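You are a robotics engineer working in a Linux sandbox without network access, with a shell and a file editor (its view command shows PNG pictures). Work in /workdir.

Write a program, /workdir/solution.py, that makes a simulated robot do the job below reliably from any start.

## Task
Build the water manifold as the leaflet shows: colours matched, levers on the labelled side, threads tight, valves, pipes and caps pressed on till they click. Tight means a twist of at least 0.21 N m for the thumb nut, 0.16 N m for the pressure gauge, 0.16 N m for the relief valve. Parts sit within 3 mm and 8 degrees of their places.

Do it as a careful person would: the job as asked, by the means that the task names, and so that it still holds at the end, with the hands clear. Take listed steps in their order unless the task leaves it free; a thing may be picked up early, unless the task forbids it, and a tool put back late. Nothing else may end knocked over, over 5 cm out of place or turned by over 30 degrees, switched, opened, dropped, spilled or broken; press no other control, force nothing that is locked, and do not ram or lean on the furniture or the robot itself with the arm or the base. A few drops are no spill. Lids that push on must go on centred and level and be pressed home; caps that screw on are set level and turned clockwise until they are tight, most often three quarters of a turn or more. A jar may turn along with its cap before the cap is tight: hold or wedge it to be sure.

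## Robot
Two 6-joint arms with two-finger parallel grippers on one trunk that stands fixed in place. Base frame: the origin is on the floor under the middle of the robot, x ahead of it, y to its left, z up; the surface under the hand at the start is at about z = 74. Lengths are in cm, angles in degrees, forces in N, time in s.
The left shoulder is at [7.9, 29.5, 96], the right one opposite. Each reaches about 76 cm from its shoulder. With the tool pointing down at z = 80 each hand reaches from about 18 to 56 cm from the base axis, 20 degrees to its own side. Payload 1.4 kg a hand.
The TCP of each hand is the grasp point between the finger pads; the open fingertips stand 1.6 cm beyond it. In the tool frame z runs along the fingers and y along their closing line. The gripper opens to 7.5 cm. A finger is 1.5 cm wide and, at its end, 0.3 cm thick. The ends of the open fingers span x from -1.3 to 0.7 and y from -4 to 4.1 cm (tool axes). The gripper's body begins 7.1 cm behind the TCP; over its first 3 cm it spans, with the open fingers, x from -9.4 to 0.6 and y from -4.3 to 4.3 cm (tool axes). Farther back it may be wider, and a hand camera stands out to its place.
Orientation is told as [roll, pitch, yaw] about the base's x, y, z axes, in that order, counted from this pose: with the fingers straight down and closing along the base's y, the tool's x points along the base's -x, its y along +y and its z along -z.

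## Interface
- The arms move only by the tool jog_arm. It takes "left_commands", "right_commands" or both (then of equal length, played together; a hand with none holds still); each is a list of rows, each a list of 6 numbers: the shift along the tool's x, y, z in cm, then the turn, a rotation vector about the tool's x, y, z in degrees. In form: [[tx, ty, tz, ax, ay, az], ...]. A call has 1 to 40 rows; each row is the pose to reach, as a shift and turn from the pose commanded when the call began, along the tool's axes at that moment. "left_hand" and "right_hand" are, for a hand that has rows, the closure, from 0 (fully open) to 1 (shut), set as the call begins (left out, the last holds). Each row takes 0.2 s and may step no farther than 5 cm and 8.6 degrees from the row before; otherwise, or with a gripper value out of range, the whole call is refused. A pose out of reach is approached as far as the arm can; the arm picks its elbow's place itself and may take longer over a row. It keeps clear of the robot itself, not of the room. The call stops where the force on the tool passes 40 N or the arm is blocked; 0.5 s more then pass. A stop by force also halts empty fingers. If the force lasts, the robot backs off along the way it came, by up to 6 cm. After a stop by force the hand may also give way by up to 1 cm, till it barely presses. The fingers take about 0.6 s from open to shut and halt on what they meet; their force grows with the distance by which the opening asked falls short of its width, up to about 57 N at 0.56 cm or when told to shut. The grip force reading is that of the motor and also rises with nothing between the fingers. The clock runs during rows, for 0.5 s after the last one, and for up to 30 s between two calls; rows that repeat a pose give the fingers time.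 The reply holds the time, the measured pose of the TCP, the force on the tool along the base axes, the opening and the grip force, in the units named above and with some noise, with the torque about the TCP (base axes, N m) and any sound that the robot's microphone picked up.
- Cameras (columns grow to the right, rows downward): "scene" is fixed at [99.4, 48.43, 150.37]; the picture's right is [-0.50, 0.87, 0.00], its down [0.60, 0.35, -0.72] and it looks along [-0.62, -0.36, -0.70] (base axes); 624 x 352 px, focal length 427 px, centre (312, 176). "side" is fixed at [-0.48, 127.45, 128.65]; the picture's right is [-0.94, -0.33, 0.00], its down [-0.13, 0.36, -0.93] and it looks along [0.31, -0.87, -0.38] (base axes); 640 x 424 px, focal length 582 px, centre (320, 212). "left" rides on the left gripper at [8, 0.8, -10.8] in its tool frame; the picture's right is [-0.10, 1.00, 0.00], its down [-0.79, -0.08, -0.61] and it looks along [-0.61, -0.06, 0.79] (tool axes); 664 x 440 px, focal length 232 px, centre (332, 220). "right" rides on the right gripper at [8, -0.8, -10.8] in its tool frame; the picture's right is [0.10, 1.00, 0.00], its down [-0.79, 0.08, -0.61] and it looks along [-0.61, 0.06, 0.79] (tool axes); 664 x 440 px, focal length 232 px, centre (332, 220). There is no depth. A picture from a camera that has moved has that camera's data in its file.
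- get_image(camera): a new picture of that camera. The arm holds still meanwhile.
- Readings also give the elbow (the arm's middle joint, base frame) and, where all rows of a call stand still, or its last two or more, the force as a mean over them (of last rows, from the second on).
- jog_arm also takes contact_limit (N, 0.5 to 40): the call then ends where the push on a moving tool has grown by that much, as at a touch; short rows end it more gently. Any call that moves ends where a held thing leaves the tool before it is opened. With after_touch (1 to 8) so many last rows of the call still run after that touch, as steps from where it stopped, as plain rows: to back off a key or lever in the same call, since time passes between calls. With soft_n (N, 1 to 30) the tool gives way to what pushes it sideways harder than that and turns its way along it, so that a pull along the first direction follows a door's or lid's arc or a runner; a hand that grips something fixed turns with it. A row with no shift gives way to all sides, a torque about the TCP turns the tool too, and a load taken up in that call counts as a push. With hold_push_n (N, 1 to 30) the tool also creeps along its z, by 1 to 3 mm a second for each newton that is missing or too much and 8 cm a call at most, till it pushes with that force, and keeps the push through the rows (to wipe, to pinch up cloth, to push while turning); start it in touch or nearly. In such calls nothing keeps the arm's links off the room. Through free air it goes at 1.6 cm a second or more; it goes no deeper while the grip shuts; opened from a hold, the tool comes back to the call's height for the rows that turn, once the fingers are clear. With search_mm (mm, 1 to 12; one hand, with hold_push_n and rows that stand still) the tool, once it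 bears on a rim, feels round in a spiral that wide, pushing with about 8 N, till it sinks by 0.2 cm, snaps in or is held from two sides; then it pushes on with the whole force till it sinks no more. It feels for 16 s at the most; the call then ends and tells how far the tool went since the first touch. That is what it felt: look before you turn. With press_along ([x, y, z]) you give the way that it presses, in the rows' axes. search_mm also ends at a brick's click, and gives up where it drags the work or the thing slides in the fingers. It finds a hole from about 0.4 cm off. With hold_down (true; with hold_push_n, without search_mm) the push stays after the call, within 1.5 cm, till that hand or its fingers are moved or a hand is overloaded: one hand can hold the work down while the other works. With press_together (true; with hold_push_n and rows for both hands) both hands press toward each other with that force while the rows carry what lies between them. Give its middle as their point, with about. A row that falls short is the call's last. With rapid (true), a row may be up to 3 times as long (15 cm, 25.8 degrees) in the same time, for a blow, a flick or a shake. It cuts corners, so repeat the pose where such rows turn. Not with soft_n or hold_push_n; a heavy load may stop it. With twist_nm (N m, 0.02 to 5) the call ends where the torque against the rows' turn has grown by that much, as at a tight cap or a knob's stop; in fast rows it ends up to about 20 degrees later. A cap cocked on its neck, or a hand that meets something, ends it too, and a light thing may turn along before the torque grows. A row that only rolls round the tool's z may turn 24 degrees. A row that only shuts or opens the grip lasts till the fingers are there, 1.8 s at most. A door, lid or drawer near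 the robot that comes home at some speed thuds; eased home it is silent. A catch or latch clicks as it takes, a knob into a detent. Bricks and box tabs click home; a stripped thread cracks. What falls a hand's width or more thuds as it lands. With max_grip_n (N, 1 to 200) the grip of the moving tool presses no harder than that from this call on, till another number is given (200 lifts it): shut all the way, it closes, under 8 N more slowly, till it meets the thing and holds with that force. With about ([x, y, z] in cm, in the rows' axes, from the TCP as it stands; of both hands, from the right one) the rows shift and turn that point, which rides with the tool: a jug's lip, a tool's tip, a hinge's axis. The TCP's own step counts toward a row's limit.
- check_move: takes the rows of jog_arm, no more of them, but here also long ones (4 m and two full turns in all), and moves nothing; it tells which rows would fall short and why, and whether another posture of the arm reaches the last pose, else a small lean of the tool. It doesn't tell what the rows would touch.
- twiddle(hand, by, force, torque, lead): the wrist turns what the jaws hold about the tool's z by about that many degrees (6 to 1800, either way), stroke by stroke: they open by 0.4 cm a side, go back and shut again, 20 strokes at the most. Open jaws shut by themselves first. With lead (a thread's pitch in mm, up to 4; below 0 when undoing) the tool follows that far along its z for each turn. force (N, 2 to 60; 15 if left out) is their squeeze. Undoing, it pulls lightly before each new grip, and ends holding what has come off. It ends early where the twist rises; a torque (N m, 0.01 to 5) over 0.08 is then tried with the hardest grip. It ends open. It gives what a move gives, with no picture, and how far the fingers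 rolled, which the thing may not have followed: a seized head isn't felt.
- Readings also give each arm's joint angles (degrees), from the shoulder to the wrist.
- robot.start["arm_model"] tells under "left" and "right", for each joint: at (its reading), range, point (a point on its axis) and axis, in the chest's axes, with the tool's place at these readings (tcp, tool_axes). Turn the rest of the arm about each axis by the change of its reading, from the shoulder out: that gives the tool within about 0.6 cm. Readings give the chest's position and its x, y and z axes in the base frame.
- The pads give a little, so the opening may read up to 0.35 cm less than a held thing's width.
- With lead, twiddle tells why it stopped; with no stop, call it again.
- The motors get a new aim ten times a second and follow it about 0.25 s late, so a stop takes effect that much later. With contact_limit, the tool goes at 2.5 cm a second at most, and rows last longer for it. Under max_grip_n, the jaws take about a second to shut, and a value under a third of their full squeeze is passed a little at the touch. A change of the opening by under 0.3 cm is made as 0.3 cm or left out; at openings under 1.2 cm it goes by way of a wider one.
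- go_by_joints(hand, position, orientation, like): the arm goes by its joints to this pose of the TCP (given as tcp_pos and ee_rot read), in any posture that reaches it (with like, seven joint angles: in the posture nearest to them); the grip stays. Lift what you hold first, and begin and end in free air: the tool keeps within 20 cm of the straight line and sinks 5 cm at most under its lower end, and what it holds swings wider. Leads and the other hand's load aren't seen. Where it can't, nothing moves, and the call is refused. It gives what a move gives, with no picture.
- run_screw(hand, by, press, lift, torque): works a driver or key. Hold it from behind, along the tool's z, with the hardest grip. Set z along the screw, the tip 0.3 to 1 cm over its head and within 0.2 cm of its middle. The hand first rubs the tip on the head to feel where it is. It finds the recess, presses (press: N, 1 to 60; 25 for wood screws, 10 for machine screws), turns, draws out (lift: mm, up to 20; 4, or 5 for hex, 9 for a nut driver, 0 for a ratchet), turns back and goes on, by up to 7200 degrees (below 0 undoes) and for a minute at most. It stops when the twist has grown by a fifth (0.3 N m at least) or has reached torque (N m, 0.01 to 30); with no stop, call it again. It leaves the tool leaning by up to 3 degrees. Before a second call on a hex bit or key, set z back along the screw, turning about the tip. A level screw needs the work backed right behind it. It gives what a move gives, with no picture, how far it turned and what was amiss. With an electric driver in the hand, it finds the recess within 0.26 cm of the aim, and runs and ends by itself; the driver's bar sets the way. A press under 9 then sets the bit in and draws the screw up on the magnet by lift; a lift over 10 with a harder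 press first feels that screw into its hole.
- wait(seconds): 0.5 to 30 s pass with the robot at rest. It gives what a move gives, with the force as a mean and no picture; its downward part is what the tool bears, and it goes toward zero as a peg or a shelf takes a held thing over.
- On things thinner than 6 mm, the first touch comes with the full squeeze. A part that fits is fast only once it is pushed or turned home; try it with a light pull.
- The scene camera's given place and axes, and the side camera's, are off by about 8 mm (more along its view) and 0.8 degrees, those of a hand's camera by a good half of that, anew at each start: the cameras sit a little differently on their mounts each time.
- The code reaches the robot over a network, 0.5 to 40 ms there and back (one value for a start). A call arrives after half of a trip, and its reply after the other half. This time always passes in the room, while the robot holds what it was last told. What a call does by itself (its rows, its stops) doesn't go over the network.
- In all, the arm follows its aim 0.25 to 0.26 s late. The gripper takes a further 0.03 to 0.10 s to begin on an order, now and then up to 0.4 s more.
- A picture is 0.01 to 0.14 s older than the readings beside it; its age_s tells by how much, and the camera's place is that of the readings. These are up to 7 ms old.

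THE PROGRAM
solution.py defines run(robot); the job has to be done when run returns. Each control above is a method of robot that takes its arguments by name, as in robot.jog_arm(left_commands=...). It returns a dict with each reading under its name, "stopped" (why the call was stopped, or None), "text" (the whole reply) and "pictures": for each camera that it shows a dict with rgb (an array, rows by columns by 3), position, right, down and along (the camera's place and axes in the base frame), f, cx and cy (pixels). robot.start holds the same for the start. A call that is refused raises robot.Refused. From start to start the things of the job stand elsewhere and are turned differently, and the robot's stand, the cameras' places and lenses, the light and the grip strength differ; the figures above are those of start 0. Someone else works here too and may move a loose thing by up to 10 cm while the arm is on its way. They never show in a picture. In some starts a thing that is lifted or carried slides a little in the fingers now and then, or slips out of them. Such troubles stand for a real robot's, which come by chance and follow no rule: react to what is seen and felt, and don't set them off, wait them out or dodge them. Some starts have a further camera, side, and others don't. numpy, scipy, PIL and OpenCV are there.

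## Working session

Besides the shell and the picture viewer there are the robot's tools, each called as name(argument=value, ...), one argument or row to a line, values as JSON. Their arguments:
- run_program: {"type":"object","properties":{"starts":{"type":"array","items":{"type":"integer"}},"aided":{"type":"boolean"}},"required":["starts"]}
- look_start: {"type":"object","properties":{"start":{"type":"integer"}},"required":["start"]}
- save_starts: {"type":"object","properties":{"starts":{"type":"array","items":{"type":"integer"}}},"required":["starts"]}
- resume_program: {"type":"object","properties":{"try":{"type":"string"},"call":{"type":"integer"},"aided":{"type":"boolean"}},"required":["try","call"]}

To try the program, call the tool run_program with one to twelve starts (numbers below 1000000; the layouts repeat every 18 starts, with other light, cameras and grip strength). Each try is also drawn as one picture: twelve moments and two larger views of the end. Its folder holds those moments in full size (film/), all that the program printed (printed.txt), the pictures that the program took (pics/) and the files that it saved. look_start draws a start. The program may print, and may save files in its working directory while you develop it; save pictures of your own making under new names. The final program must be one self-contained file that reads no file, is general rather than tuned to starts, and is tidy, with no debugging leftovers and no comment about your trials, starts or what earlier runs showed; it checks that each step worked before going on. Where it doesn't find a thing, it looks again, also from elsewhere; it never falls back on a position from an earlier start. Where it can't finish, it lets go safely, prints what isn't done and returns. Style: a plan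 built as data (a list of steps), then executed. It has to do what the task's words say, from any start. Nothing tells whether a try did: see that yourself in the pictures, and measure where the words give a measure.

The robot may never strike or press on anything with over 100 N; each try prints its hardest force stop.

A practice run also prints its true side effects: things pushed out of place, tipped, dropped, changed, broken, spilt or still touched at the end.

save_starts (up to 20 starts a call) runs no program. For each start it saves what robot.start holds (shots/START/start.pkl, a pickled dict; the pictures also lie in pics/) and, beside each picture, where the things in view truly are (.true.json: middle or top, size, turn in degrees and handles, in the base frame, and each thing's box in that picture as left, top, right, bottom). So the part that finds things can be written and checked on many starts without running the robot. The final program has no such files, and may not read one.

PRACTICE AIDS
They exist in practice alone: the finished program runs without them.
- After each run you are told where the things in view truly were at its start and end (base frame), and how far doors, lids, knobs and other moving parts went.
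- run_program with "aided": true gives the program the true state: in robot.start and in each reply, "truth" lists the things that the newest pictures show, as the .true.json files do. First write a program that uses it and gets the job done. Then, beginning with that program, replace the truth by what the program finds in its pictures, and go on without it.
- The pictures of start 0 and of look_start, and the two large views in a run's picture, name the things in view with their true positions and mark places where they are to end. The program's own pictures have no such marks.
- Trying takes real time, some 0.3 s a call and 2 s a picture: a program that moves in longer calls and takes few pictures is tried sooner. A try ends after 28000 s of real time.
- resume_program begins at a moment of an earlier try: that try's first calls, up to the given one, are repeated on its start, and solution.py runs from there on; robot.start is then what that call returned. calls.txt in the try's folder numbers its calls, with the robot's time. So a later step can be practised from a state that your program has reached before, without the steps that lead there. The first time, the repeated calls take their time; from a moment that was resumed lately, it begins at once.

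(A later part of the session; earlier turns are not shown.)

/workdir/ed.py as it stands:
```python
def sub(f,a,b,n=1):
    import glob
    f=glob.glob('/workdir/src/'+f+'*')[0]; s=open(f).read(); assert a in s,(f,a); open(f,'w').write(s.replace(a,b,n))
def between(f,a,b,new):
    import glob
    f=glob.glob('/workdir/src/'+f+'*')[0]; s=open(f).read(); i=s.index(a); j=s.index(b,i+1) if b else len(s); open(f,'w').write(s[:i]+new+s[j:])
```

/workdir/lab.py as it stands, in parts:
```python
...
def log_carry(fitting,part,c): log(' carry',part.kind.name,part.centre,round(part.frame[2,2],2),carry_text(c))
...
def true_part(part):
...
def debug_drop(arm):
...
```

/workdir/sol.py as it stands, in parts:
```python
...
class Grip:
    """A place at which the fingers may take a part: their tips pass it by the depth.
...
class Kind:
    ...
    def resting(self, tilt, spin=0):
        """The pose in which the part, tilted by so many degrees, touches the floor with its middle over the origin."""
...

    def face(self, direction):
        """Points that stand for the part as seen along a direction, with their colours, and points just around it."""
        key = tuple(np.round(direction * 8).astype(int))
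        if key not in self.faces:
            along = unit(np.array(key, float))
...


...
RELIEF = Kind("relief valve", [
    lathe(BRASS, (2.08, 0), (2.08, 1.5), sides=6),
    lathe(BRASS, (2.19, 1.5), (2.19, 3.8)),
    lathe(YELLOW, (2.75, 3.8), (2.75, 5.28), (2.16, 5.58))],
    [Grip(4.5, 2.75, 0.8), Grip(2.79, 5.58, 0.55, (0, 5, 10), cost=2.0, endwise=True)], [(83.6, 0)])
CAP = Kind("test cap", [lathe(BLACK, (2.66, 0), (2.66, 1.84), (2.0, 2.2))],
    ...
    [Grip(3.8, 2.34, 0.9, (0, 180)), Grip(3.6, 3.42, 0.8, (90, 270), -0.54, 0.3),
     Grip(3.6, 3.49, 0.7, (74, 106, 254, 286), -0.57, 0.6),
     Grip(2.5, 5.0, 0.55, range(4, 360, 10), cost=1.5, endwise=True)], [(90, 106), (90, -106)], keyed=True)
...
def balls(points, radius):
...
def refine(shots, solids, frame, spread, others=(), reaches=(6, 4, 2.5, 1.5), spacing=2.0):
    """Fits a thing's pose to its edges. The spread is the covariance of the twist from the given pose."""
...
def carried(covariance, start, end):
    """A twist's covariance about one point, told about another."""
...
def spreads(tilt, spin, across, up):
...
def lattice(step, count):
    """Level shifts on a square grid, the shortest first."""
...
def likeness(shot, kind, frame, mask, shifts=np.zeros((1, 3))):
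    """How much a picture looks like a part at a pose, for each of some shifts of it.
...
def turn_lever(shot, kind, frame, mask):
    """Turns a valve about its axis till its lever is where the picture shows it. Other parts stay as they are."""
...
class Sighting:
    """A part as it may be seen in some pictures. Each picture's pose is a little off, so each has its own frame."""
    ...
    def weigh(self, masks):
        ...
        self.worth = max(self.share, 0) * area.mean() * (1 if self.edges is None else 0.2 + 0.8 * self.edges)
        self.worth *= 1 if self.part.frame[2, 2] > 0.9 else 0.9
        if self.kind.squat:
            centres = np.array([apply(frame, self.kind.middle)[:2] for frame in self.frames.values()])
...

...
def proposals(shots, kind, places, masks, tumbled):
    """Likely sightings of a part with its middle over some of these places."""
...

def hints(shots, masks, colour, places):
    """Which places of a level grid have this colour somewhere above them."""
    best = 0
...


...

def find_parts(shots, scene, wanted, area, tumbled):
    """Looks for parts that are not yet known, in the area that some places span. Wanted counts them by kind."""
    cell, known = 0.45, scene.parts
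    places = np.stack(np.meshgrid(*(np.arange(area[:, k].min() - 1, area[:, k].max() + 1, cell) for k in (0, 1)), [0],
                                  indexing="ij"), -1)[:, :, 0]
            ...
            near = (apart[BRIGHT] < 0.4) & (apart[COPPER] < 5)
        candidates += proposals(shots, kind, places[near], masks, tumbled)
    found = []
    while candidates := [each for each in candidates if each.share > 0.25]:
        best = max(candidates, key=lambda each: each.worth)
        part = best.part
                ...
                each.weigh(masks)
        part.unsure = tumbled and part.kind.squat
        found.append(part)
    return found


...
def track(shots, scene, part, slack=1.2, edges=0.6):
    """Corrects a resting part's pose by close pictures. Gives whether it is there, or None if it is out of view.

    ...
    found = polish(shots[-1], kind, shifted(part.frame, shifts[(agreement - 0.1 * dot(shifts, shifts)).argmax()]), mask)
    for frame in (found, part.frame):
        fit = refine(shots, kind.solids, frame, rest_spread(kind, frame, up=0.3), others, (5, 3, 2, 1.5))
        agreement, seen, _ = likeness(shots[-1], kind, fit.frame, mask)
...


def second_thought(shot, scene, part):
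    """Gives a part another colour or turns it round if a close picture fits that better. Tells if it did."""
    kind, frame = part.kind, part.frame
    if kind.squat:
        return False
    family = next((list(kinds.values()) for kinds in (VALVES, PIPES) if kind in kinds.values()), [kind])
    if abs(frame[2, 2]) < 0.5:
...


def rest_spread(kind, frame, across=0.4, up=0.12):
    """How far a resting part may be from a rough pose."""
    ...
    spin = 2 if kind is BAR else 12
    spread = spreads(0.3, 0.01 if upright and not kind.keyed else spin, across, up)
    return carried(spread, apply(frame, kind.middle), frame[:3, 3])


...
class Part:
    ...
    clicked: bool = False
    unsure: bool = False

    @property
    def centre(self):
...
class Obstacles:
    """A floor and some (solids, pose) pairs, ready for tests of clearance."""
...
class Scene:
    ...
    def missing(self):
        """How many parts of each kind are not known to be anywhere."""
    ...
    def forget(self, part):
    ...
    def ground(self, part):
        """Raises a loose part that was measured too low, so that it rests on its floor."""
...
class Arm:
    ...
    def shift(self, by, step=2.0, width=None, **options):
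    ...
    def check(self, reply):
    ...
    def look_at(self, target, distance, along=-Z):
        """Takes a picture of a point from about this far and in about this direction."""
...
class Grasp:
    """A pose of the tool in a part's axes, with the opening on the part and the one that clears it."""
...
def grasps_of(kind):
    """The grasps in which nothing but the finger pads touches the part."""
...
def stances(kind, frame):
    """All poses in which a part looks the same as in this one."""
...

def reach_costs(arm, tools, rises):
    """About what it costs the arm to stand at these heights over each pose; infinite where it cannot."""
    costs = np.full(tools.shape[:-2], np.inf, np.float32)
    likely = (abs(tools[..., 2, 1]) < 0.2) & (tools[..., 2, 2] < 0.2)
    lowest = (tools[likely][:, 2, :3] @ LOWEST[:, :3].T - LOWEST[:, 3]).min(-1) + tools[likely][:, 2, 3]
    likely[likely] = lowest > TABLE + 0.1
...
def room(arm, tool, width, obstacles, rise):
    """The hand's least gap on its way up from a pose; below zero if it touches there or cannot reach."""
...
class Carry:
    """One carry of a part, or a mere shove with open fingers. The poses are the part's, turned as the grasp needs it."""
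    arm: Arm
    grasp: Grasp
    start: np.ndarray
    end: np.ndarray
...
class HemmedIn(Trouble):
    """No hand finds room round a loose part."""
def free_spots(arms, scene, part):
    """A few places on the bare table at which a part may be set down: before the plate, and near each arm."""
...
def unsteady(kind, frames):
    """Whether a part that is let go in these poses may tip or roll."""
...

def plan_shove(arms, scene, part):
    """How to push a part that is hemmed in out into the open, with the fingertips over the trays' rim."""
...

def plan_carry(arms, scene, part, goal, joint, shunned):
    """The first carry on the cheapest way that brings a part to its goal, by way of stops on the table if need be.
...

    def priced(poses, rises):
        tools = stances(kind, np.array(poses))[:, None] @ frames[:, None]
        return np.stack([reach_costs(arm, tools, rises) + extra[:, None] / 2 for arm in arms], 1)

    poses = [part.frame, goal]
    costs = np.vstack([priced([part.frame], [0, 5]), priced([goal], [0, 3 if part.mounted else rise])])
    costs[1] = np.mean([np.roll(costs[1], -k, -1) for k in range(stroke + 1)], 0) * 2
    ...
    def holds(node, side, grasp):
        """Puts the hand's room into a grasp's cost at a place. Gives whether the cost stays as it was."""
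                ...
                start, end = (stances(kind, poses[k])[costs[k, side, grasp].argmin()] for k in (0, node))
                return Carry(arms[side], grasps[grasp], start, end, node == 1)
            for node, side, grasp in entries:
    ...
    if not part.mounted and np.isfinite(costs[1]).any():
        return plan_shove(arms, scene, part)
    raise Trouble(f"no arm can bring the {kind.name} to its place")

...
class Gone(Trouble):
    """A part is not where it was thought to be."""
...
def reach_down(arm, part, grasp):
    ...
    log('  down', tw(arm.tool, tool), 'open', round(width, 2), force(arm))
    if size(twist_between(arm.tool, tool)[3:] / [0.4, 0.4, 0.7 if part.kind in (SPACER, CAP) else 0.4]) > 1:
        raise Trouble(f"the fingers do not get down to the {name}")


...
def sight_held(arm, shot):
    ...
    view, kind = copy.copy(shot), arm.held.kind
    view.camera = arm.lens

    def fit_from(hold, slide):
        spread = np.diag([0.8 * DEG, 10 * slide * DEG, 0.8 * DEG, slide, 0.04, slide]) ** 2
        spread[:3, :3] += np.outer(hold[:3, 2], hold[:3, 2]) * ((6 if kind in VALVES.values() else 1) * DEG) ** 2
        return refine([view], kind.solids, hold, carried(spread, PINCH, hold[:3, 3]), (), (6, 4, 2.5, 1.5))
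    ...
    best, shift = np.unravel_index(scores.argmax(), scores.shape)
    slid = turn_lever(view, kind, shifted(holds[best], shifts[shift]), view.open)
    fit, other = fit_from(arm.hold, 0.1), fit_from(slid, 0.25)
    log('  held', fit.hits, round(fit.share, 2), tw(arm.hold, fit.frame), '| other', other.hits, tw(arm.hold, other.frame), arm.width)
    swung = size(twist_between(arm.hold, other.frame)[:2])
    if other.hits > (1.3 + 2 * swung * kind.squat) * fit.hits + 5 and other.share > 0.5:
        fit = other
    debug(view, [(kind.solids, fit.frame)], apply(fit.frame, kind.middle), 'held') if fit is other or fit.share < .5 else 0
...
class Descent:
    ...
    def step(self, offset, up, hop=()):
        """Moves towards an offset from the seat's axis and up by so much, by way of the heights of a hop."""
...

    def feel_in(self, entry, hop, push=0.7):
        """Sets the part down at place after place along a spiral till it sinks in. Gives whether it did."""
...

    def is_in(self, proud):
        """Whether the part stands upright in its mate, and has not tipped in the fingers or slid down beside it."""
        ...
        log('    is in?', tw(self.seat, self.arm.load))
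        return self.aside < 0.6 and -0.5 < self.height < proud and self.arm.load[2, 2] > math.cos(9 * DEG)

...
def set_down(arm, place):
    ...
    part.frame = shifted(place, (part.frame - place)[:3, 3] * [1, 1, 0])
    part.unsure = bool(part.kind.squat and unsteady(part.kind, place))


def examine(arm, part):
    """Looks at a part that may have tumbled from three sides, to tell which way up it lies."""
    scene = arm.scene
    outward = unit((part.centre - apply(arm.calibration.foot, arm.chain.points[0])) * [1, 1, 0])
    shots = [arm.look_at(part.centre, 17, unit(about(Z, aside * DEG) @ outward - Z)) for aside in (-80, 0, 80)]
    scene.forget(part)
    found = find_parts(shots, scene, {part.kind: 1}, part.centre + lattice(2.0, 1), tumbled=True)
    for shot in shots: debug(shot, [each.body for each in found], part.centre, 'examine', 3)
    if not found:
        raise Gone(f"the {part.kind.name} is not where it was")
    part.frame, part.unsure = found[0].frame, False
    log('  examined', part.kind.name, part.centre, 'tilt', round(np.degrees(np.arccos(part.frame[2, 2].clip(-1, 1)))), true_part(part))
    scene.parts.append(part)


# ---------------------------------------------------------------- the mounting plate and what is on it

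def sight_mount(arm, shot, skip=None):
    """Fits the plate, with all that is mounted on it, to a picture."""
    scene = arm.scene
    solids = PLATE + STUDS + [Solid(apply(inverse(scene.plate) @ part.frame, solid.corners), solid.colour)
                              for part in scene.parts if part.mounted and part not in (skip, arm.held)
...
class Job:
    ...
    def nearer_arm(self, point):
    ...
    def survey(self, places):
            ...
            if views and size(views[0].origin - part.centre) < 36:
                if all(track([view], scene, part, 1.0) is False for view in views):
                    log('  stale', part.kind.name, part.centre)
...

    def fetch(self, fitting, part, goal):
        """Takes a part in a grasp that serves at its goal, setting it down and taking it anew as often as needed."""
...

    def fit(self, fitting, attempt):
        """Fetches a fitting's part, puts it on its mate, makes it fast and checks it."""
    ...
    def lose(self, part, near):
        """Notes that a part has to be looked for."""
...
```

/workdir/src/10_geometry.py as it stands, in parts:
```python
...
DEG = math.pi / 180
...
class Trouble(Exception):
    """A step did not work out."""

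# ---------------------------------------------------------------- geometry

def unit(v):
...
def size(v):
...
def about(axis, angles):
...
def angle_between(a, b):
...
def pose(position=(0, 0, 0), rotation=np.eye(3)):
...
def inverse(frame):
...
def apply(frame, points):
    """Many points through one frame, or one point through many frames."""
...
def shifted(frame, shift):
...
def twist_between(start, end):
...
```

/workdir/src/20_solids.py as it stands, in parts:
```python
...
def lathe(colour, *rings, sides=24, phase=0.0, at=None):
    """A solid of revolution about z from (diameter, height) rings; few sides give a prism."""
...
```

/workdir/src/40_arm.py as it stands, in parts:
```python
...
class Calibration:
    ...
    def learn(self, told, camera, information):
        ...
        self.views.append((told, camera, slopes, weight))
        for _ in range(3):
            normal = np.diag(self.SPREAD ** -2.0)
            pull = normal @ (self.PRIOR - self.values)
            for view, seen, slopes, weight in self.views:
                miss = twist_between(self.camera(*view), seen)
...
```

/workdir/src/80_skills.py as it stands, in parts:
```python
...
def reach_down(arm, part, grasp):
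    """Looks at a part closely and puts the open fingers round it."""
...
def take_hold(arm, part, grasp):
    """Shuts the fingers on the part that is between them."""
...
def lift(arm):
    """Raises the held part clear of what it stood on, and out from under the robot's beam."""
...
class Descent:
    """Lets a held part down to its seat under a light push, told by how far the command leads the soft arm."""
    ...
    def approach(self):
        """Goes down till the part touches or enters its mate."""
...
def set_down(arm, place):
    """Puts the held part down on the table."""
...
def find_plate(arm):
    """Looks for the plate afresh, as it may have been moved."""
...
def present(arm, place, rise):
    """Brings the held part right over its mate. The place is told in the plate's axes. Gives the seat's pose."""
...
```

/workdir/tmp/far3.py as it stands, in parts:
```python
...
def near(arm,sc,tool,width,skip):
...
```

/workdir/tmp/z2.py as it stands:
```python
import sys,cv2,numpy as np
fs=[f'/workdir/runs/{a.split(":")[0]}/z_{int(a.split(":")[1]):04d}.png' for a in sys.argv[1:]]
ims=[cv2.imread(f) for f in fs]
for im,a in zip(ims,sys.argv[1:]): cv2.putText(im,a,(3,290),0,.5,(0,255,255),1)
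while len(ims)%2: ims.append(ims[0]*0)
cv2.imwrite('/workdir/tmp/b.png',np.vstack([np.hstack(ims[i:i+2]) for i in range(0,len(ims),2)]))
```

```bash
cd /workdir && for s in 73 75 84; do echo == $s; N=$(grep -n "TROUBLE.*red pipe is not" runs/031_start$s/dbg.txt | head -1 | cut -d: -f1); sed -n "$((N-12)),$((N+4))p" runs/031_start$s/dbg.txt | grep -v "step" | sed 's/  */ /g' | cut -c1-150; done; echo; N=$(grep -n "TROUBLE.*fingers do not get" runs/031_start84/dbg.txt | head -1 | cut -d: -f1); sed -n "$((N-5)),$((N+14))p" runs/031_start84/dbg.txt | sed 's/  */ /g' | cut -c1-150
```

```text
== 73
[2163] shut 1.7 1.8 [ 0.01 0.19 -0.16 0.05 0.03 0.11]
[2167] held 10 0.23 [ 0.09 -0.02 0.05 0.03 -0.01 0.03] | other 36 [-0.11 10.6 -0.05 0.58 0.01 0.92] 1.7
[2170] held 20 0.44 [-0.03 0.2 0.07 -0.05 -0. -0.02] | other 25 [-0.09 -0.84 -0. 0.08 0. -0.53] 1.7
[2178] sink [ 0.5 0.28 0.49 -0.14 0.14 -0.02] push 0.51 F[-1. 1. 5.] T(-10.5 -13.9 -0.1 t11 y-153)
[2181] carry red pipe [ 26.56 -13.12 77.45] 1.0 r w1.8 -10>-10
[2184] track red pipe -0.5 0.0 0 [0. 0. 0. 1.34 1.7 0. ]
[2184] track red pipe -0.99 0.0 0 [0. 0. 0. 0. 0. 0.]
[2184] TROUBLE pipe 2 the red pipe is not where it was 
[2184] checkpoint == pipe 2 sim 2833.3
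[2201] found red pipe [ 27.01 -10.18 74.98] 0.03 0.85 0.83
[2201] survey 5 missing [] trays {1: array([-0.37, -8.43, 31.84]), -1: array([ -0.37, -2.93, -32.91])}
[2201] carry red pipe [ 27.01 -10.18 74.98] 0.03 r w1.55 -27>-27 stop[ 27. -12.]
== 75
[1158] shut 1.72 1.8 [-0.09 0.27 -0.27 0.04 -0.11 0.1 ]
[1162] held 11 0.24 [ 0.06 -0.17 0.22 -0.07 -0.02 -0.06] | other 32 [-0.28 15.6 -0.01 0.97 0.05 1.58] 1.72
[1165] held 21 0.43 [-0.15 0.24 -0.02 0.1 0.02 0.08] | other 13 [ 0.01 -0.37 0.08 -0.45 -0.01 -0.43] 1.72
[1171] sink [ 0.11 -0.52 0.61 0.15 -0. -0.51] push 0.14 F[-1. -1. 3.] T(-10.9 -10.4 -0.3 t22 y166)
[1172] sink [ 0.78 -0.34 0.57 0.15 0.23 -0.51] push 0.5 F[-1. 0. 4.] T(-10.9 -10.2 -0.3 t21 y165)
[1175] carry red pipe [ 24.47 -13.81 77.45] 1.0 r w1.8 -10>-10
[1178] track red pipe -0.54 0.08 8 [ 0.01 -0.01 0. 0.57 -0.58 -0.15]
[1178] track red pipe -0.88 0.0 0 [0. 0. 0. 0. 0. 0.]
[1178] TROUBLE pipe 2 the red pipe is not where it was 
[1178] checkpoint == pipe 2 sim 1771.6
[1199] found red pipe [ 29.18 -14.09 74.83] 0.03 0.81 0.84
[1199] survey 5 missing [] trays {1: array([ 0. , -6. , 32.5]), -1: array([ 0. , -5.5 , -32.25])}
[1199] carry red pipe [ 29.18 -14.09 74.92] 0.03 r w1.8 38>-50 stop[24. 4.]u
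== 84
[1316] shut 1.68 1.8 [-0.06 -0.13 -0.15 0.03 0.06 0.15]
[1320] held 6 0.13 [-0.04 -0.03 0.05 0. 0. 0. ] | other 24 [ 0.02 9.48 -0.03 0.53 -0. 0.62] 1.68
[1323] held 12 0.29 [-0.05 0.11 -0.02 -0.04 0. -0.02] | other 15 [ 0.01 5.64 -0.15 0.2 0.02 0.38] 1.68
[1331] sink [ 0.34 -0.28 0.24 0.16 0.13 0.11] push 0.53 F[-1. 0. 4.] T(-11.1 8.6 -0.1 t9 y-176)
[1334] carry red pipe [30.34 17.92 77.45] 1.0 l w1.8 -10>-10
[1337] track red pipe -0.65 0.0 0 [ 0. 0. -0. -1.97 1.02 -0.01]
[1337] track red pipe -0.99 0.0 0 [0. 0. 0. 0. 0. 0.]
[1337] TROUBLE pipe 2 the red pipe is not where it was 
[1337] checkpoint == pipe 2 sim 1937.2
[1357] found red pipe [28.53 19.9 74.8 ] 0.04 0.9 0.86
[1357] survey 5 missing [] trays {1: array([ 0. , -4.75, 32.25]), -1: array([ 0. , -6.25, -32.5 ])}
[1357] carry red pipe [28.53 19.9 74.92] 0.04 l w1.8 23>-65 stop[28. -5.]u

[313] track thumb nut 0.45 0.47 17 [-0. 0. 0. -0.02 -0.01 -0. ]
[317] track thumb nut 0.4 0.23 19 [-0. 0.01 0. -0.09 0.52 -0.09]
[317] track thumb nut 0.48 0.48 35 [-0. 0. 0. 0.02 -0. 0.07]
[320] held up [-8.2 -0.2 17.3] [-0.12 0.1 -1.44]
[321] down [ 2.24 1.06 0.26 -0.11 0.27 -1.57] open 5.41 F[0. 1. 2.]
[321] TROUBLE thumb nut at the inlet end the fingers do not get down to the thumb nut 
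[321] checkpoint == thumb nut at the inlet end sim 429.1
[321] carry thumb nut [42.48 40.63 75.27] 1.0 l w2.72 5>5
[324] track thumb nut 0.65 0.45 17 [-0. 0. 0. 0.08 -0. -0.05]
[327] track thumb nut 0.5 0.47 36 [-0.01 0. 0. -0.03 0.08 -0.11]
[330] held up [-7.4 -0.5 18.8] [-0.2 0.11 -1.4 ]
[331] down [ 1.85 0.97 0.27 -0.13 0.2 -1.71] open 5.41 F[0. 0. 2.]
[331] TROUBLE thumb nut at the inlet end the fingers do not get down to the thumb nut 
[331] checkpoint == thumb nut at the inlet end sim 438.7
[331] carry thumb nut [25.65 33.83 75.2 ] 1.0 l w2.72 15>15
[334] track thumb nut 0.74 0.71 44 [-0. -0. 0. 0.05 0.02 0.05]
[337] track thumb nut 0.7 0.75 99 [-0.01 -0.01 0. 0.01 -0. 0.01]
[338] down [ 0.07 0.21 -0.17 0. 0.04 -0.06] open 5.41 F[ 0. -0. 3.]
[339] shut 2.67 2.72 [ 0.17 0.04 -0.05 0.1 0.06 0.03]
[343] held 43 0.9 [ 0.11 -0.07 -0.23 -0.01 -0.01 0.05] | other 43 [ 0.18 4.98 -0.42 0.02 -0.01 0.13] 2.67
```

```bash
cd /workdir && ./py tmp/z2.py 031_start73:2167 031_start75:1162 031_start84:1320 031_start84:313
```

```text
(no output)
```

View /workdir/tmp/b.png

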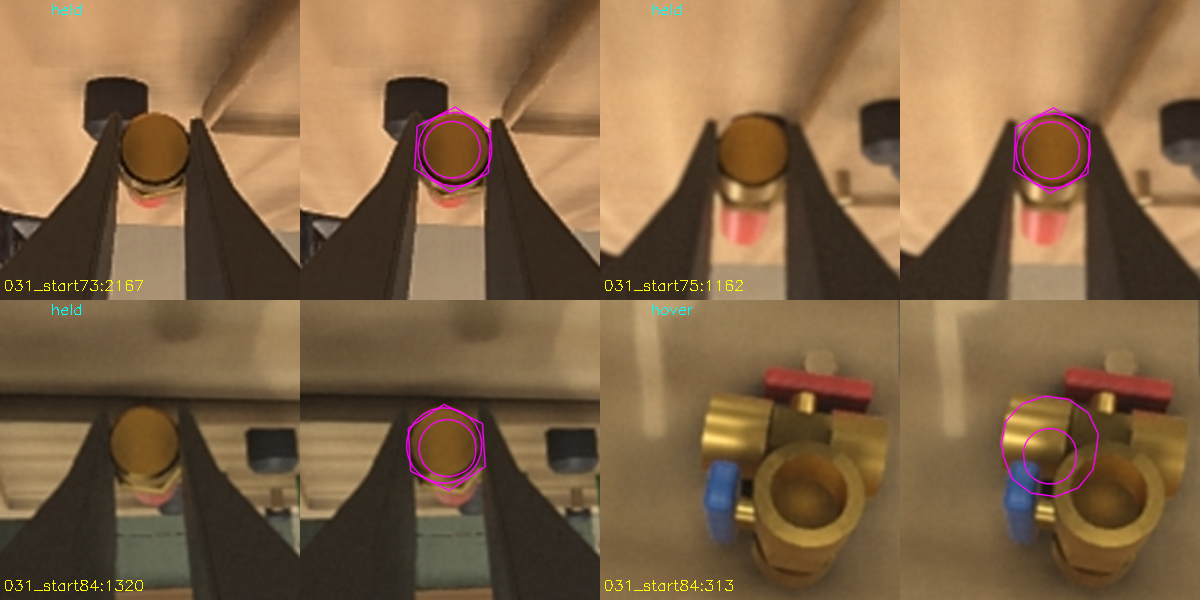

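```bash
cd /workdir && grep -n "found\|survey\|stale" runs/031_start84/dbg.txt | head -32 | cut -c1-110; W=140 ./lg 031_start84 400 560 | grep "checkp\|carry\|TROUBLE\|track\|found" | head; cat > tmp/st8.py <<'E'
import glob,re,collections,numpy as np
S=collections.defaultdict(list)
for run in sorted(glob.glob('runs/028_start*')+glob.glob('runs/03*_start*')):
    first=True
    for l in open(run+'/dbg.txt'):
        if 'checkpoint prepared' in l: first=False
        if g:=re.search(r'found (.*?) \[.*\] (\S+) (\S+) (\S+)',l):
            S[g[1].split()[-1]+('R' if 'relief' in g[1] else ''),first].append((float(g[4]),float(g[3]),run[5:8]+'_'+run[-2:]))
for k,v in sorted(S.items()):
    v.sort(); print(k,len(v),'median',v[len(v)//2][0],' '.join(f'{a}/{b}@{c}' for a,b,c in v[:7]))
E
./py tmp/st8.py
```

```text
4:[120]   found manifold bar [27.59  8.88 76.11] 1.0 0.76 0.77
5:[120]   found green lever valve [52.54 36.74 75.05] -0.0 0.79 0.79
6:[120]   found relief valve [ 28.48 -23.39  75.72] 0.11 0.84 0.77
7:[120]   found red pipe [ 41.93 -34.77  75.38] 0.03 0.91 0.75
8:[120]   found pressure gauge [ 26.55 -15.18  77.15] 1.0 0.58 0.66
9:[120]   found blue lever valve [44.01 38.25 76.97] 1.0 0.75 0.85
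10:[120]   found white lever valve [43.94 32.73 77.01] 1.0 0.83 0.74
11:[120]   found blue pipe [ 43.27 -21.12  77.99] 1.0 0.81 0.91
12:[120]   found white pipe [ 43.37 -15.55  77.93] 1.0 0.85 0.83
13:[120]   found test cap [ 35.82 -15.42  75.34] 1.0 0.83 0.99
14:[120]   found green pipe [ 43.13 -26.75  77.8 ] 1.0 0.89 0.8
15:[120]   found test cap [ 33.79 -30.97  75.44] 1.0 0.8 0.99
16:[120]   found test cap [ 35.6  -26.6   75.44] 1.0 0.77 0.98
17:[120]   found test cap [ 46.84 -41.57  74.94] 1.0 0.7 0.99
18:[120]   found thumb nut [34.91 35.09 75.28] 1.0 0.83 0.89
19:[120]   found spacer sleeve [33.95 41.61 75.57] 1.0 0.64 0.99
20:[120]   found spacer sleeve [28.01 44.03 75.52] 1.0 0.55 0.97
21:[120]   found thumb nut [42.29 40.79 75.2 ] 1.0 0.73 0.43
22:[120] survey 18 missing ['red lever valve'] trays {1: array([ 0.  , -4.75, 32.25]), -1: array([  0.  ,  -6.
23:[180]   stale thumb nut [34.91 35.09 75.28]
24:[180]   found thumb nut [25.65 33.83 75.2 ] 1.0 0.43 0.6
25:[180] survey 18 missing ['red lever valve'] trays {1: array([ 0.  , -4.75, 32.25]), -1: array([  0.  ,  -6.
199:[501]   found red lever valve [43.9  40.8  75.49] -0.0 0.7 0.63
200:[501]   found thumb nut [35.09 35.08 75.29] 1.0 0.65 0.91
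201:[501] survey 3 missing [] trays {1: array([ 0.  , -4.75, 32.25]), -1: array([  0.  ,  -6.25, -32.5 ])}
655:[1357]   found red pipe [28.53 19.9  74.8 ] 0.04 0.9 0.86
656:[1357] survey 5 missing [] trays {1: array([ 0.  , -4.75, 32.25]), -1: array([  0.  ,  -6.25, -32.5 ])}
[483] checkpoint == thumb nut at the far end sim 720.7
[483] carry thumb nut [42.53 40.71 75.2 ] 1.0 l w2.72 -10>-10
[489] track thumb nut 0.39 0.34 21 [0. 0. -0. 0.26 0.27 -0.06]
[489] track thumb nut 0.46 0.26 16 [-0. -0. -0. 0.01 -0.02 0.03]
[490] TROUBLE thumb nut at the far end the thumb nut is not where it was 
[490] checkpoint == thumb nut at the far end sim 733.5
[501] found red lever valve [43.9 40.8 75.49] -0.0 0.7 0.63
[501] found thumb nut [35.09 35.08 75.29] 1.0 0.65 0.91
[501] carry thumb nut [35.09 35.08 75.29] 1.0 l w2.72 -15>-15
[504] track thumb nut 0.91 0.89 59 [-0. 0. 0. -0.09 0.11 -0.12]
('bar', False) 2 median 0.77 0.76/0.56@028_51 0.77/0.6@028_51
('bar', True) 34 median 0.77 0.65/0.58@031_75 0.66/0.41@030_55 0.66/0.45@030_58 0.67/0.6@030_63 0.7/0.67@028_51 0.71/0.69@030_61 0.72/0.6@031_87
('cap', False) 46 median 0.92 0.0/0.33@028_43 0.15/0.67@028_43 0.17/0.72@028_43 0.28/0.86@030_58 0.29/0.81@030_58 0.29/0.85@030_58 0.35/0.31@028_43
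('cap', True) 136 median 0.98 0.73/0.81@028_46 0.77/0.74@031_75 0.78/0.81@030_58 0.79/0.93@031_89 0.8/0.83@030_58 0.8/0.88@030_53 0.81/0.86@030_57
('gauge', False) 8 median 0.73 0.64/0.73@030_54 0.68/0.54@030_54 0.69/0.75@030_65 0.7/0.52@030_54 0.73/0.79@030_65 0.78/0.68@030_58 0.83/0.69@030_58
('gauge', True) 34 median 0.77 0.63/0.64@031_75 0.65/0.67@028_45 0.66/0.58@031_84 0.67/0.67@031_82 0.68/0.5@030_55 0.68/0.55@030_52 0.69/0.69@030_57
('nut', False) 31 median 0.84 0.37/0.64@030_58 0.43/0.73@030_58 0.48/0.85@030_54 0.52/0.78@030_58 0.54/0.94@030_54 0.55/0.53@030_58 0.58/0.93@030_65
('nut', True) 69 median 0.86 0.43/0.73@031_84 0.48/0.51@030_57 0.58/0.52@031_83 0.6/0.43@031_84 0.62/0.62@031_86 0.63/0.58@030_61 0.65/0.39@031_89
('pipe', False) 11 median 0.82 0.58/0.66@028_48 0.63/0.91@028_48 0.77/0.89@030_55 0.78/0.82@030_55 0.8/0.91@030_59 0.82/0.89@030_54 0.82/0.92@030_65
('pipe', True) 136 median 0.83 0.63/0.78@031_82 0.67/0.66@028_45 0.68/0.96@031_86 0.7/0.41@031_78 0.71/0.84@031_78 0.71/0.88@028_50 0.74/0.85@030_52
('sleeve', False) 15 median 0.9 0.81/0.9@030_54 0.85/0.86@030_65 0.86/0.89@030_54 0.88/0.73@030_55 0.89/0.81@030_58 0.89/0.83@030_65 0.9/0.85@030_61
('sleeve', True) 68 median 0.97 0.68/0.73@031_77 0.78/0.86@030_63 0.84/0.9@031_86 0.85/0.79@031_79 0.88/0.88@030_53 0.89/0.56@028_44 0.89/0.72@030_59
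('valve', False) 34 median 0.7 0.24/0.53@031_86 0.25/0.61@031_86 0.29/0.58@031_86 0.32/0.6@031_86 0.33/0.65@031_86 0.34/0.56@031_86 0.36/0.66@031_86
('valve', True) 135 median 0.79 0.51/0.75@030_52 0.55/0.71@028_50 0.57/0.58@028_48 0.59/0.79@031_79 0.6/0.78@031_77 0.61/0.77@031_86 0.62/0.62@028_43
('valveR', False) 18 median 0.76 0.62/0.72@031_73 0.63/0.64@031_73 0.67/0.63@031_73 0.7/0.76@031_73 0.71/0.81@030_55 0.72/0.79@031_78 0.73/0.68@031_78
('valveR', True) 34 median 0.76 0.64/0.85@028_46 0.66/0.78@030_63 0.66/0.87@031_82 0.67/0.75@030_54 0.68/0.82@030_56 0.7/0.83@030_52 0.7/0.93@028_50
```

```bash
cd /workdir && cp -r src tmp/src_031 && ./py - <<'E'
from ed import *
# --- parts
sub('25','''    lathe(BRASS, (2.08, 0), (2.08, 1.5), sides=6),
    lathe(BRASS, (2.19, 1.5)''','''    lathe(BRASS, (1.98, 0), (1.98, 1.5)),
    lathe(BRASS, (2.19, 1.5)''')
sub('25','''    [Grip(4.5, 2.75, 0.8), Grip(2.79, 5.58, 0.55, (0, 5, 10), cost=2.0, endwise=True)], [(83.6, 0)])''',
'''    [Grip(4.5, 2.75, 0.8), Grip(2.3, 2.19, 0.5, cost=2.0, leans=(60, 120)),
     Grip(2.79, 5.58, 0.55, (0, 5, 10), cost=2.0, endwise=True)], [(83.6, 0)])''')
sub('25','''     Grip(3.6, 3.49, 0.7, (74, 106, 254, 286), -0.57, 0.6),''','''     Grip(3.6, 3.49, 0.7, (74, 106, 254, 286), -0.57, 0.6), Grip(3.8, 2.34, 0.7, (25, 155, 205, 335), cost=1.5),''')
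sub('25','''    def face(self, direction):''','''    def propped(self, frame):
        """Whether the part could keep this pose only by leaning on something."""
        ups = np.array([rest[2, :3] for rest in self.rests])
        apart = angle_between(ups, frame[2, :3]) if self.keyed else angle_between(ups, Z) - angle_between(frame[2, :3], Z)
        return abs(apart).min() > 7 * DEG

    def face(self, direction):''')
# --- detect
sub('35','''        self.worth *= 1 if self.part.frame[2, 2] > 0.9 else 0.9
''','''        self.worth *= 0.75 if self.kind.propped(self.part.frame) else 1 if self.part.frame[2, 2] > 0.9 else 0.9
''')
sub('35','''def hints(shots, masks''','''def propped_proposals(shots, kind, places, masks, others):
    """Likely sightings of a part that leans on something, in pictures taken from all round some places."""
    found, shifts = [], np.vstack([places, places + 0.6 * Z])
    frames = [pose(rotation=about(Z, yaw * DEG)) @ kind.resting(tilt, spin) for tilt in range(15, 180, 15)
              for spin in range(0, 360, 30 if kind.keyed else 360) for yaw in range(0, 360, 20)]
    scores = np.array([sum(likeness(shot, kind, frame, masks[shot], shifts)[0] for shot in shots) for frame in frames])
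    for best in np.argsort(-scores.max(1))[:12]:
        frame = shifted(frames[best], shifts[scores[best].argmax()])
        spread = carried(spreads(10, 10, 0.3, 0.3), apply(frame, kind.middle), frame[:3, 3])
        found.append(Sighting(kind, refine(shots, kind.solids, frame, spread, others, (8, 5, 3)).frame, shots[1], shots, masks))
    return found


def hints(shots, masks''')
sub('35','''def find_parts(shots, scene, wanted, area, tumbled):
    """Looks for parts that are not yet known, in the area that some places span. Wanted counts them by kind."""
    cell, known = 0.45, scene.parts
''','''def find_parts(shots, scene, area, tumbled, propped=None):
    """Looks for the missing parts in the area that some places span. One kind may be sought in any pose at all."""
    cell, known, wanted = 0.45, scene.parts, scene.missing()
''')
sub('35','''        candidates += proposals(shots, kind, places[near], masks, tumbled)
''','''        candidates += proposals(shots, kind, places[near], masks, tumbled)
        if kind is propped and near.any():
            candidates += propped_proposals(shots, kind, places[near], masks, others)
''')
sub('35','''        part.unsure = tumbled and part.kind.squat
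''','''        part.edges, part.unsure = best.edges, best.edges < 0.5 or tumbled and part.kind.squat
''')
between('35','''    for frame in (found, part.frame):
        fit = refine(shots''','''def second_thought''','''    good = []
    for frame in (part.frame, found):
        fit = refine(shots, kind.solids, frame, rest_spread(kind, frame, up=0.3), others, (5, 3, 2, 1.5))
        agreement, seen, _ = likeness(shots[-1], kind, fit.frame, mask)
        log('  track', kind.name, (agreement[0] / max(seen[0], 0.5)).round(2), round(fit.share, 2), fit.hits, tw(part.frame, fit.frame)) if size(part.centre - shots[-1].origin) < 23 and slack != 1.0 else 0
        if fit.share > (0.35 if agreement[0] > 0.2 * seen[0] else edges):
            good.append((fit.share + 0.5 * agreement[0], fit.frame))
    part.frame = max(good, key=lambda each: each[0])[1] if good else part.frame
    return bool(good)


''')
sub('35','''    if kind.squat:
        return False
    family''','''    if kind.squat or kind.propped(frame):
        return False
    family''')
sub('35','''    spread = spreads(0.3, 0.01 if upright''','''    spread = spreads(4 if kind.propped(frame) else 0.3, 0.01 if upright''')
sub('45','''    unsure: bool = False
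''','''    unsure: bool = False
    edges: float = 1.0
''')
# --- skills
between('80','def examine(arm, part):','# ----------------------------------------------------------------','''def examine(arm, part):
    """Looks at a part that may have tumbled from three sides, to tell whether it is there and how it lies."""
    scene, area = arm.scene, part.centre + lattice(2.0, 1)
    outward = unit((part.centre - apply(arm.calibration.foot, arm.chain.points[0])) * [1, 1, 0])
    shots = [arm.look_at(part.centre, 17, unit(about(Z, aside * DEG) @ outward - Z)) for aside in (-80, 0, 80)]
    scene.forget(part)
    for propped in (None, part.kind):
        found = find_parts(shots, scene, area, True, propped)
        seen = next((each for each in found if each.kind is part.kind), None)
        if seen and seen.edges > 0.6:
            break
    debug_examine(shots, found, part)
    scene.parts += [each for each in found if each is not seen and each.edges > 0.6]
    if seen is None:
        raise Gone(f"the {part.kind.name} is not where it was")
    part.frame, part.unsure = seen.frame, False
    log('  examined', part.kind.name, part.centre, 'tilt', round(np.degrees(np.arccos(part.frame[2, 2].clip(-1, 1)))), 'propped' * int(part.kind.propped(part.frame)), round(seen.edges, 2), true_part(part))
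    scene.parts.append(part)


''')
sub('80','''    view.camera = arm.lens

    def fit_from''','''    view.camera, lever_shows = arm.lens, kind in VALVES.values() and abs(arm.hold[1, 0]) < 0.8

    def fit_from''')
sub('80','''((6 if kind in VALVES.values() else 1) * DEG) ** 2''','''((5 if lever_shows else 1) * DEG) ** 2''')
sub('80','''    slid = turn_lever(view, kind, shifted(holds[best], shifts[shift]), view.open)
''','''    slid = shifted(holds[best], shifts[shift])
    slid = turn_lever(view, kind, slid, view.open) if lever_shows else slid
''')
sub('80','''    if other.hits > (1.3 + 2 * swung * kind.squat) * fit.hits + 5 and other.share > 0.5:
''','''    end_on = abs(other.frame[:3, 2] @ unit(apply(other.frame, kind.middle) - view.origin)) > 0.99 and not kind.squat
    if other.hits > (1.3 + 2 * swung * kind.squat) * fit.hits + 5 and other.share > 0.5 and not end_on:
''')
between('80','''    def feel_in(self''','''    def is_in(self''','''    def feel_in(self, entry, hop, stride):
        """Sets the part down at place after place along a spiral till it sinks in. Gives whether it did."""
        sunk = self.rise - entry
        for angle in np.sqrt(4 * math.pi * np.r_[0, 0, 0, np.arange(46)]):
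            if self.height < sunk or self.aside > 0.8:
                break
            if angle > 0 and not self.felt_about:
                sunk, self.felt_about = min(sunk, self.height - 0.15), True
            offset = stride * angle / (2 * math.pi) * np.array([math.cos(angle), math.sin(angle), 0])
            self.step(offset, max(self.push - 0.7, -0.4), hop if angle else ())
        return self.height < sunk

''')
sub('80','return self.aside < 0.6 and','return self.aside < 0.7 and')
sub('80','''    part.unsure = bool(part.kind.squat and unsteady(part.kind, place))''','''    part.unsure = part.kind.squat and unsteady(part.kind, place) or part.kind.propped(place)''')
sub('80','''    if size(twist_between(arm.tool, tool)[3:] / [0.4, 0.4, 0.7 if part.kind in (SPACER, CAP) else 0.4]) > 1:
''','''    if size(twist_between(arm.tool, tool)[3:] / [0.4, 0.4, 0.7 if part.kind in (SPACER, CAP) else 0.4]) > 1:
        part.unsure = not part.mounted and part.kind is not BAR
''')
E
grep -n "def angle_between" -A5 src/10_geometry.py; grep -n "find_parts" src/*.py; sed -n 1,30p src/10_geometry.py
```

```text
70:def angle_between(a, b):
71-    return np.arctan2(np.linalg.norm(np.cross(a, b), axis=-1), dot(a, b))
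72-
73-
74-def pose(position=(0, 0, 0), rotation=np.eye(3)):
75-    result = np.zeros(np.broadcast_shapes(np.shape(position)[:-1], rotation.shape[:-2]) + (4, 4))
src/35_detect.py:156:def find_parts(shots, scene, area, tumbled, propped=None):
src/80_skills.py:215:        found = find_parts(shots, scene, area, True, propped)
src/90_job.py:90:            scene.parts += find_parts(shots, scene, scene.missing(), places, self.tumbled)
"""Builds the water manifold with both arms.

Lengths are in cm, angles in radians unless a name says otherwise, poses are 4 x 4 matrices.
Each arm is calibrated against the mounting plate with its own hand camera; parts are found
and measured by fitting simple solid models to the pictures. The job itself is the list PLAN.
"""
import copy
import functools
import itertools
import math
import re
from dataclasses import dataclass

import cv2
import numpy as np
from scipy import ndimage
from scipy.optimize import linear_sum_assignment
from scipy.spatial import ConvexHull
from scipy.spatial.transform import Rotation

X, Y, Z = np.eye(3)
DEG = math.pi / 180
TABLE = 74.0
TOOL_DOWN = np.diag([-1.0, 1.0, -1.0])
CROSS = np.cross(np.eye(3)[:, None], np.eye(3)).swapaxes(1, 2)


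class Trouble(Exception):
    """A step did not work out."""
```

```bash
cd /workdir && ./py - <<'E'
from ed import *
sub('70','''def reach_costs(arm, tools, rises):
    """About what it costs the arm to stand at these heights over each pose; infinite where it cannot."""
    costs = np.full(tools.shape[:-2], np.inf, np.float32)
    likely = (abs(tools[..., 2, 1]) < 0.2) & (tools[..., 2, 2] < 0.2)
''','''def reach_costs(arm, tools, rises, skew=0.2):
    """About what it costs the arm to stand at these heights over each pose; infinite where it cannot.

    The skew is how steep the fingers' closing line may be.
    """
    costs = np.full(tools.shape[:-2], np.inf, np.float32)
    likely = (abs(tools[..., 2, 1]) < skew) & (tools[..., 2, 2] < 0.2)
''')
sub('70','''    arm: Arm
    grasp: Grasp
    start: np.ndarray''','''    part: Part
    arm: Arm
    grasp: Grasp
    start: np.ndarray''')
between('70','def plan_shove(arms, scene, part):','def plan_carry(','''def first_grasps(arms, part):
    """The ways in which an arm reaches a part where it lies, cheapest first, as the arm, the grasp and the part's pose."""
    grasps, starts = grasps_of(part.kind), stances(part.kind, part.frame)
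    tools = starts @ np.array([grasp.frame for grasp in grasps])[:, None]
    costs = np.array([reach_costs(arm, tools, [0, 5], 0.45) for arm in arms]) + [[grasp.cost] for grasp in grasps]
    order = np.transpose(np.unravel_index(np.argsort(costs, None)[:np.isfinite(costs).sum()], costs.shape))
    return [(arms[side], grasps[grasp], starts[stance]) for side, grasp, stance in order[:1500]]


def grasp_room(arm, grasp, frame, obstacles):
    return room(arm, frame @ grasp.frame, min(grasp.span + 0.8, OPEN), obstacles, 5.0)


def plan_aside(arms, scene, part, away_from):
    """How to move a part to the open table just as it lies, well away from a point; None if that cannot be done."""
    obstacles = scene.obstacles(part)
    spots = [spot for spot in free_spots(arms, scene, part) if size(spot - away_from) > 9]
    roomy = (option for option in first_grasps(arms, part) if spots and grasp_room(*option, obstacles) > 0.1)
    for arm, grasp, start in itertools.islice(roomy, 20):
        level = shifted(start, -np.r_[part.centre[:2], apply(start, part.kind.corners)[:, 2].min()])
        ends = np.vstack([shifted(SPINS @ level, spot) for spot in spots])
        costs = reach_costs(arm, ends @ grasp.frame, [0, 5], 0.45)
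        for end in ends[np.argsort(costs)[:min(np.isfinite(costs).sum(), 30)]]:
            if grasp_room(arm, grasp, end, obstacles) > 0.2:
                return Carry(part, arm, grasp, start, end)
    return None


def plan_clearing(arms, scene, part):
    """How to take away a loose neighbour that is in the hand's way to a part; None if that would not help."""
    loose = [other for other in scene.parts if not other.mounted and other is not part]
    fixed, near = scene.obstacles(part, *loose), [other for other in loose if size(other.centre - part.centre) < 14]
    roomy = (option for option in first_grasps(arms, part) if grasp_room(*option, fixed) > 0.1)
    hindrances = [[other for other in near if grasp_room(*option, Obstacles([other.body], 0.0)) < 0.5]
                  for option in itertools.islice(roomy, 30)]
    if not all(hindrances):
        return None
    carries = (plan_aside(arms, scene, other, part.centre) for other in dict.fromkeys(sum(sorted(hindrances, key=len), [])))
    return next(filter(None, carries), None)


def plan_shove(arms, scene, part):
    """How to push a part that is hemmed in out into the open, with the fingertips over the trays' rim."""
    obstacles = scene.obstacles(part)
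    core = balls(apply(part.frame, Z * np.linspace(0.5, part.kind.height - 0.5, 6)[:, None]), 0.4)
    for (arm, grasp, start), far in itertools.product(first_grasps(arms, part), (3.5, -3.5)):
        tool, width = start @ grasp.frame, min(grasp.span + 0.8, OPEN)
        push = far * unit(tool[:3, 1] * [1, 1, 0])
        raised = shifted(tool, Z * max(TABLE + TRAY_RIM + 0.25 - apply(tool, TIP_CORNERS)[:, 2].min(), 0))
        if (all(obstacles.gap(core + [*share * push, 0]) > 0 for share in (0.2, 0.4, 0.7, 1))
                and all(room(arm, shifted(raised, share * push), width, obstacles, 4.0) > 0.1 for share in (0, 0.5, 1))):
            return Carry(part, arm, Grasp(inverse(start) @ raised, grasp.width, grasp.span, 0.0), start,
                         shifted(start, push), shove=True)
    raise HemmedIn(f"no hand can get at the {part.kind.name}")


''')
sub('70','''    def priced(poses, rises):
        tools = stances(kind, np.array(poses))[:, None] @ frames[:, None]
        return np.stack([reach_costs(arm, tools, rises) + extra[:, None] / 2 for arm in arms], 1)

    poses = [part.frame, goal]
    costs = np.vstack([priced([part.frame], [0, 5]), priced''','''    def priced(poses, rises, skew=0.2):
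        tools = stances(kind, np.array(poses))[:, None] @ frames[:, None]
        return np.stack([reach_costs(arm, tools, rises, skew) + extra[:, None] / 2 for arm in arms], 1)

    if not part.mounted and sum(node == 0 for _, node, _ in shunned) > 1 and (carry := plan_clearing(arms, scene, part)):
        return carry
    poses = [part.frame, goal]
    costs = np.vstack([priced([part.frame], [0, 5], 0.45 if kind.propped(part.frame) else 0.2),
                       priced''')
sub('70','return Carry(arms[side], grasps[grasp], start, end, node == 1)','return Carry(part, arms[side], grasps[grasp], start, end, node == 1)')
sub('70','''        return plan_shove(arms, scene, part)
''','''        return plan_aside(arms, scene, part, part.centre) or plan_clearing(arms, scene, part) or plan_shove(arms, scene, part)
''')
# --- job
between('90','''    def fetch(self''','''    def fit(self''','''    def fetch(self, fitting, wanted, goal):
        """Takes a part in a grasp that serves at its goal, setting it down and taking it anew as often as needed."""
        shunned = self.shunned.setdefault(fitting.name, [])
        for _ in range(8):
            part = wanted
            try:
                if part.unsure:
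                    examine(self.use(self.nearer_arm(part.centre)), part)
                if not part.mounted:
                    self.scene.ground(part)
                carry = plan_carry(self.arms, self.scene, part, goal, fitting.joint, shunned)
                log_carry(fitting, carry.part, carry)
                arm, part = self.use(carry.arm), carry.part
                turned_anew = part.mounted and not part.kind.keyed
                part.frame = pose(part.frame[:3, 3], carry.end[:3, :3]) if turned_anew else carry.start
                shunned.append((arm, 0, part.frame @ carry.grasp.frame))
                reach_down(arm, part, carry.grasp)
            except (Gone, HemmedIn):
                if part.mounted:
                    find_plate(arm)
                if not part.mounted or len(shunned) > 2 and fitting.name not in self.fast:
                    self.lose(part, part.centre)
                raise
            if carry.shove:
                self.lose(part, part.centre)
                arm.check(arm.shift((carry.end - carry.start)[:3, 3], 0.5))
                raise Trouble(f"the {part.kind.name} had to be pushed into the open first")
            take_hold(arm, part, carry.grasp)
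            shunned.pop()
            if not part.mounted:
                lift(arm)
                debug_drop(arm)
            if carry.final:
                shunned.append((arm, 1, carry.end @ carry.grasp.frame))
                return carry
            set_down(arm, carry.end)
        raise Trouble(f"the {wanted.kind.name} does not get nearer to its place")

''')
sub('90','''        for _ in range(3):
            descent = Descent(arm, present(arm, place, joint.rise), joint.rise)
            descent.approach()
            if descent.feel_in(joint.entry, joint.hop):''','''        for stride in (0.085, 0.15, 0.11):
            descent = Descent(arm, present(arm, place, joint.rise), joint.rise)
            descent.approach()
            if descent.feel_in(joint.entry, joint.hop, stride):''')
sub('90','find_parts(shots, scene, scene.missing(), places, self.tumbled)','find_parts(shots, scene, places, self.tumbled)')
sub('90','''                if all(track([view], scene, part, 1.0) is False for view in views):''','''                if part.edges < 0.5 and part.unsure or all(track([view], scene, part, 1.0) is False for view in views):''')
E
sed -n '/def take_hold/,/^def sight_held/p' src/80_skills.py | head -5; cat src/60_world.py | sed -n '/^def park/,/^def /p'
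```

```text
def take_hold(arm, part, grasp):
    """Shuts the fingers on the part that is between them."""
    tool = part.frame @ grasp.frame
    arm.play([arm.command] * 3, 0.0)
    log('  shut', arm.width, grasp.width, tw(arm.tool, tool))
def park(arm):
    """Takes the hand out of the way, high up at the arm's own side."""
    place = arm.calibration.foot @ tool_pose((27, 42 * arm.sign, 98), 20 * arm.sign * DEG)
    if size(twist_between(arm.tool, place)) > 3:
        arm.travel(place, None if arm.held else OPEN)


# ---------------------------------------------------------------- keeping track of the table

def well_shown(shot, scene, places):
```

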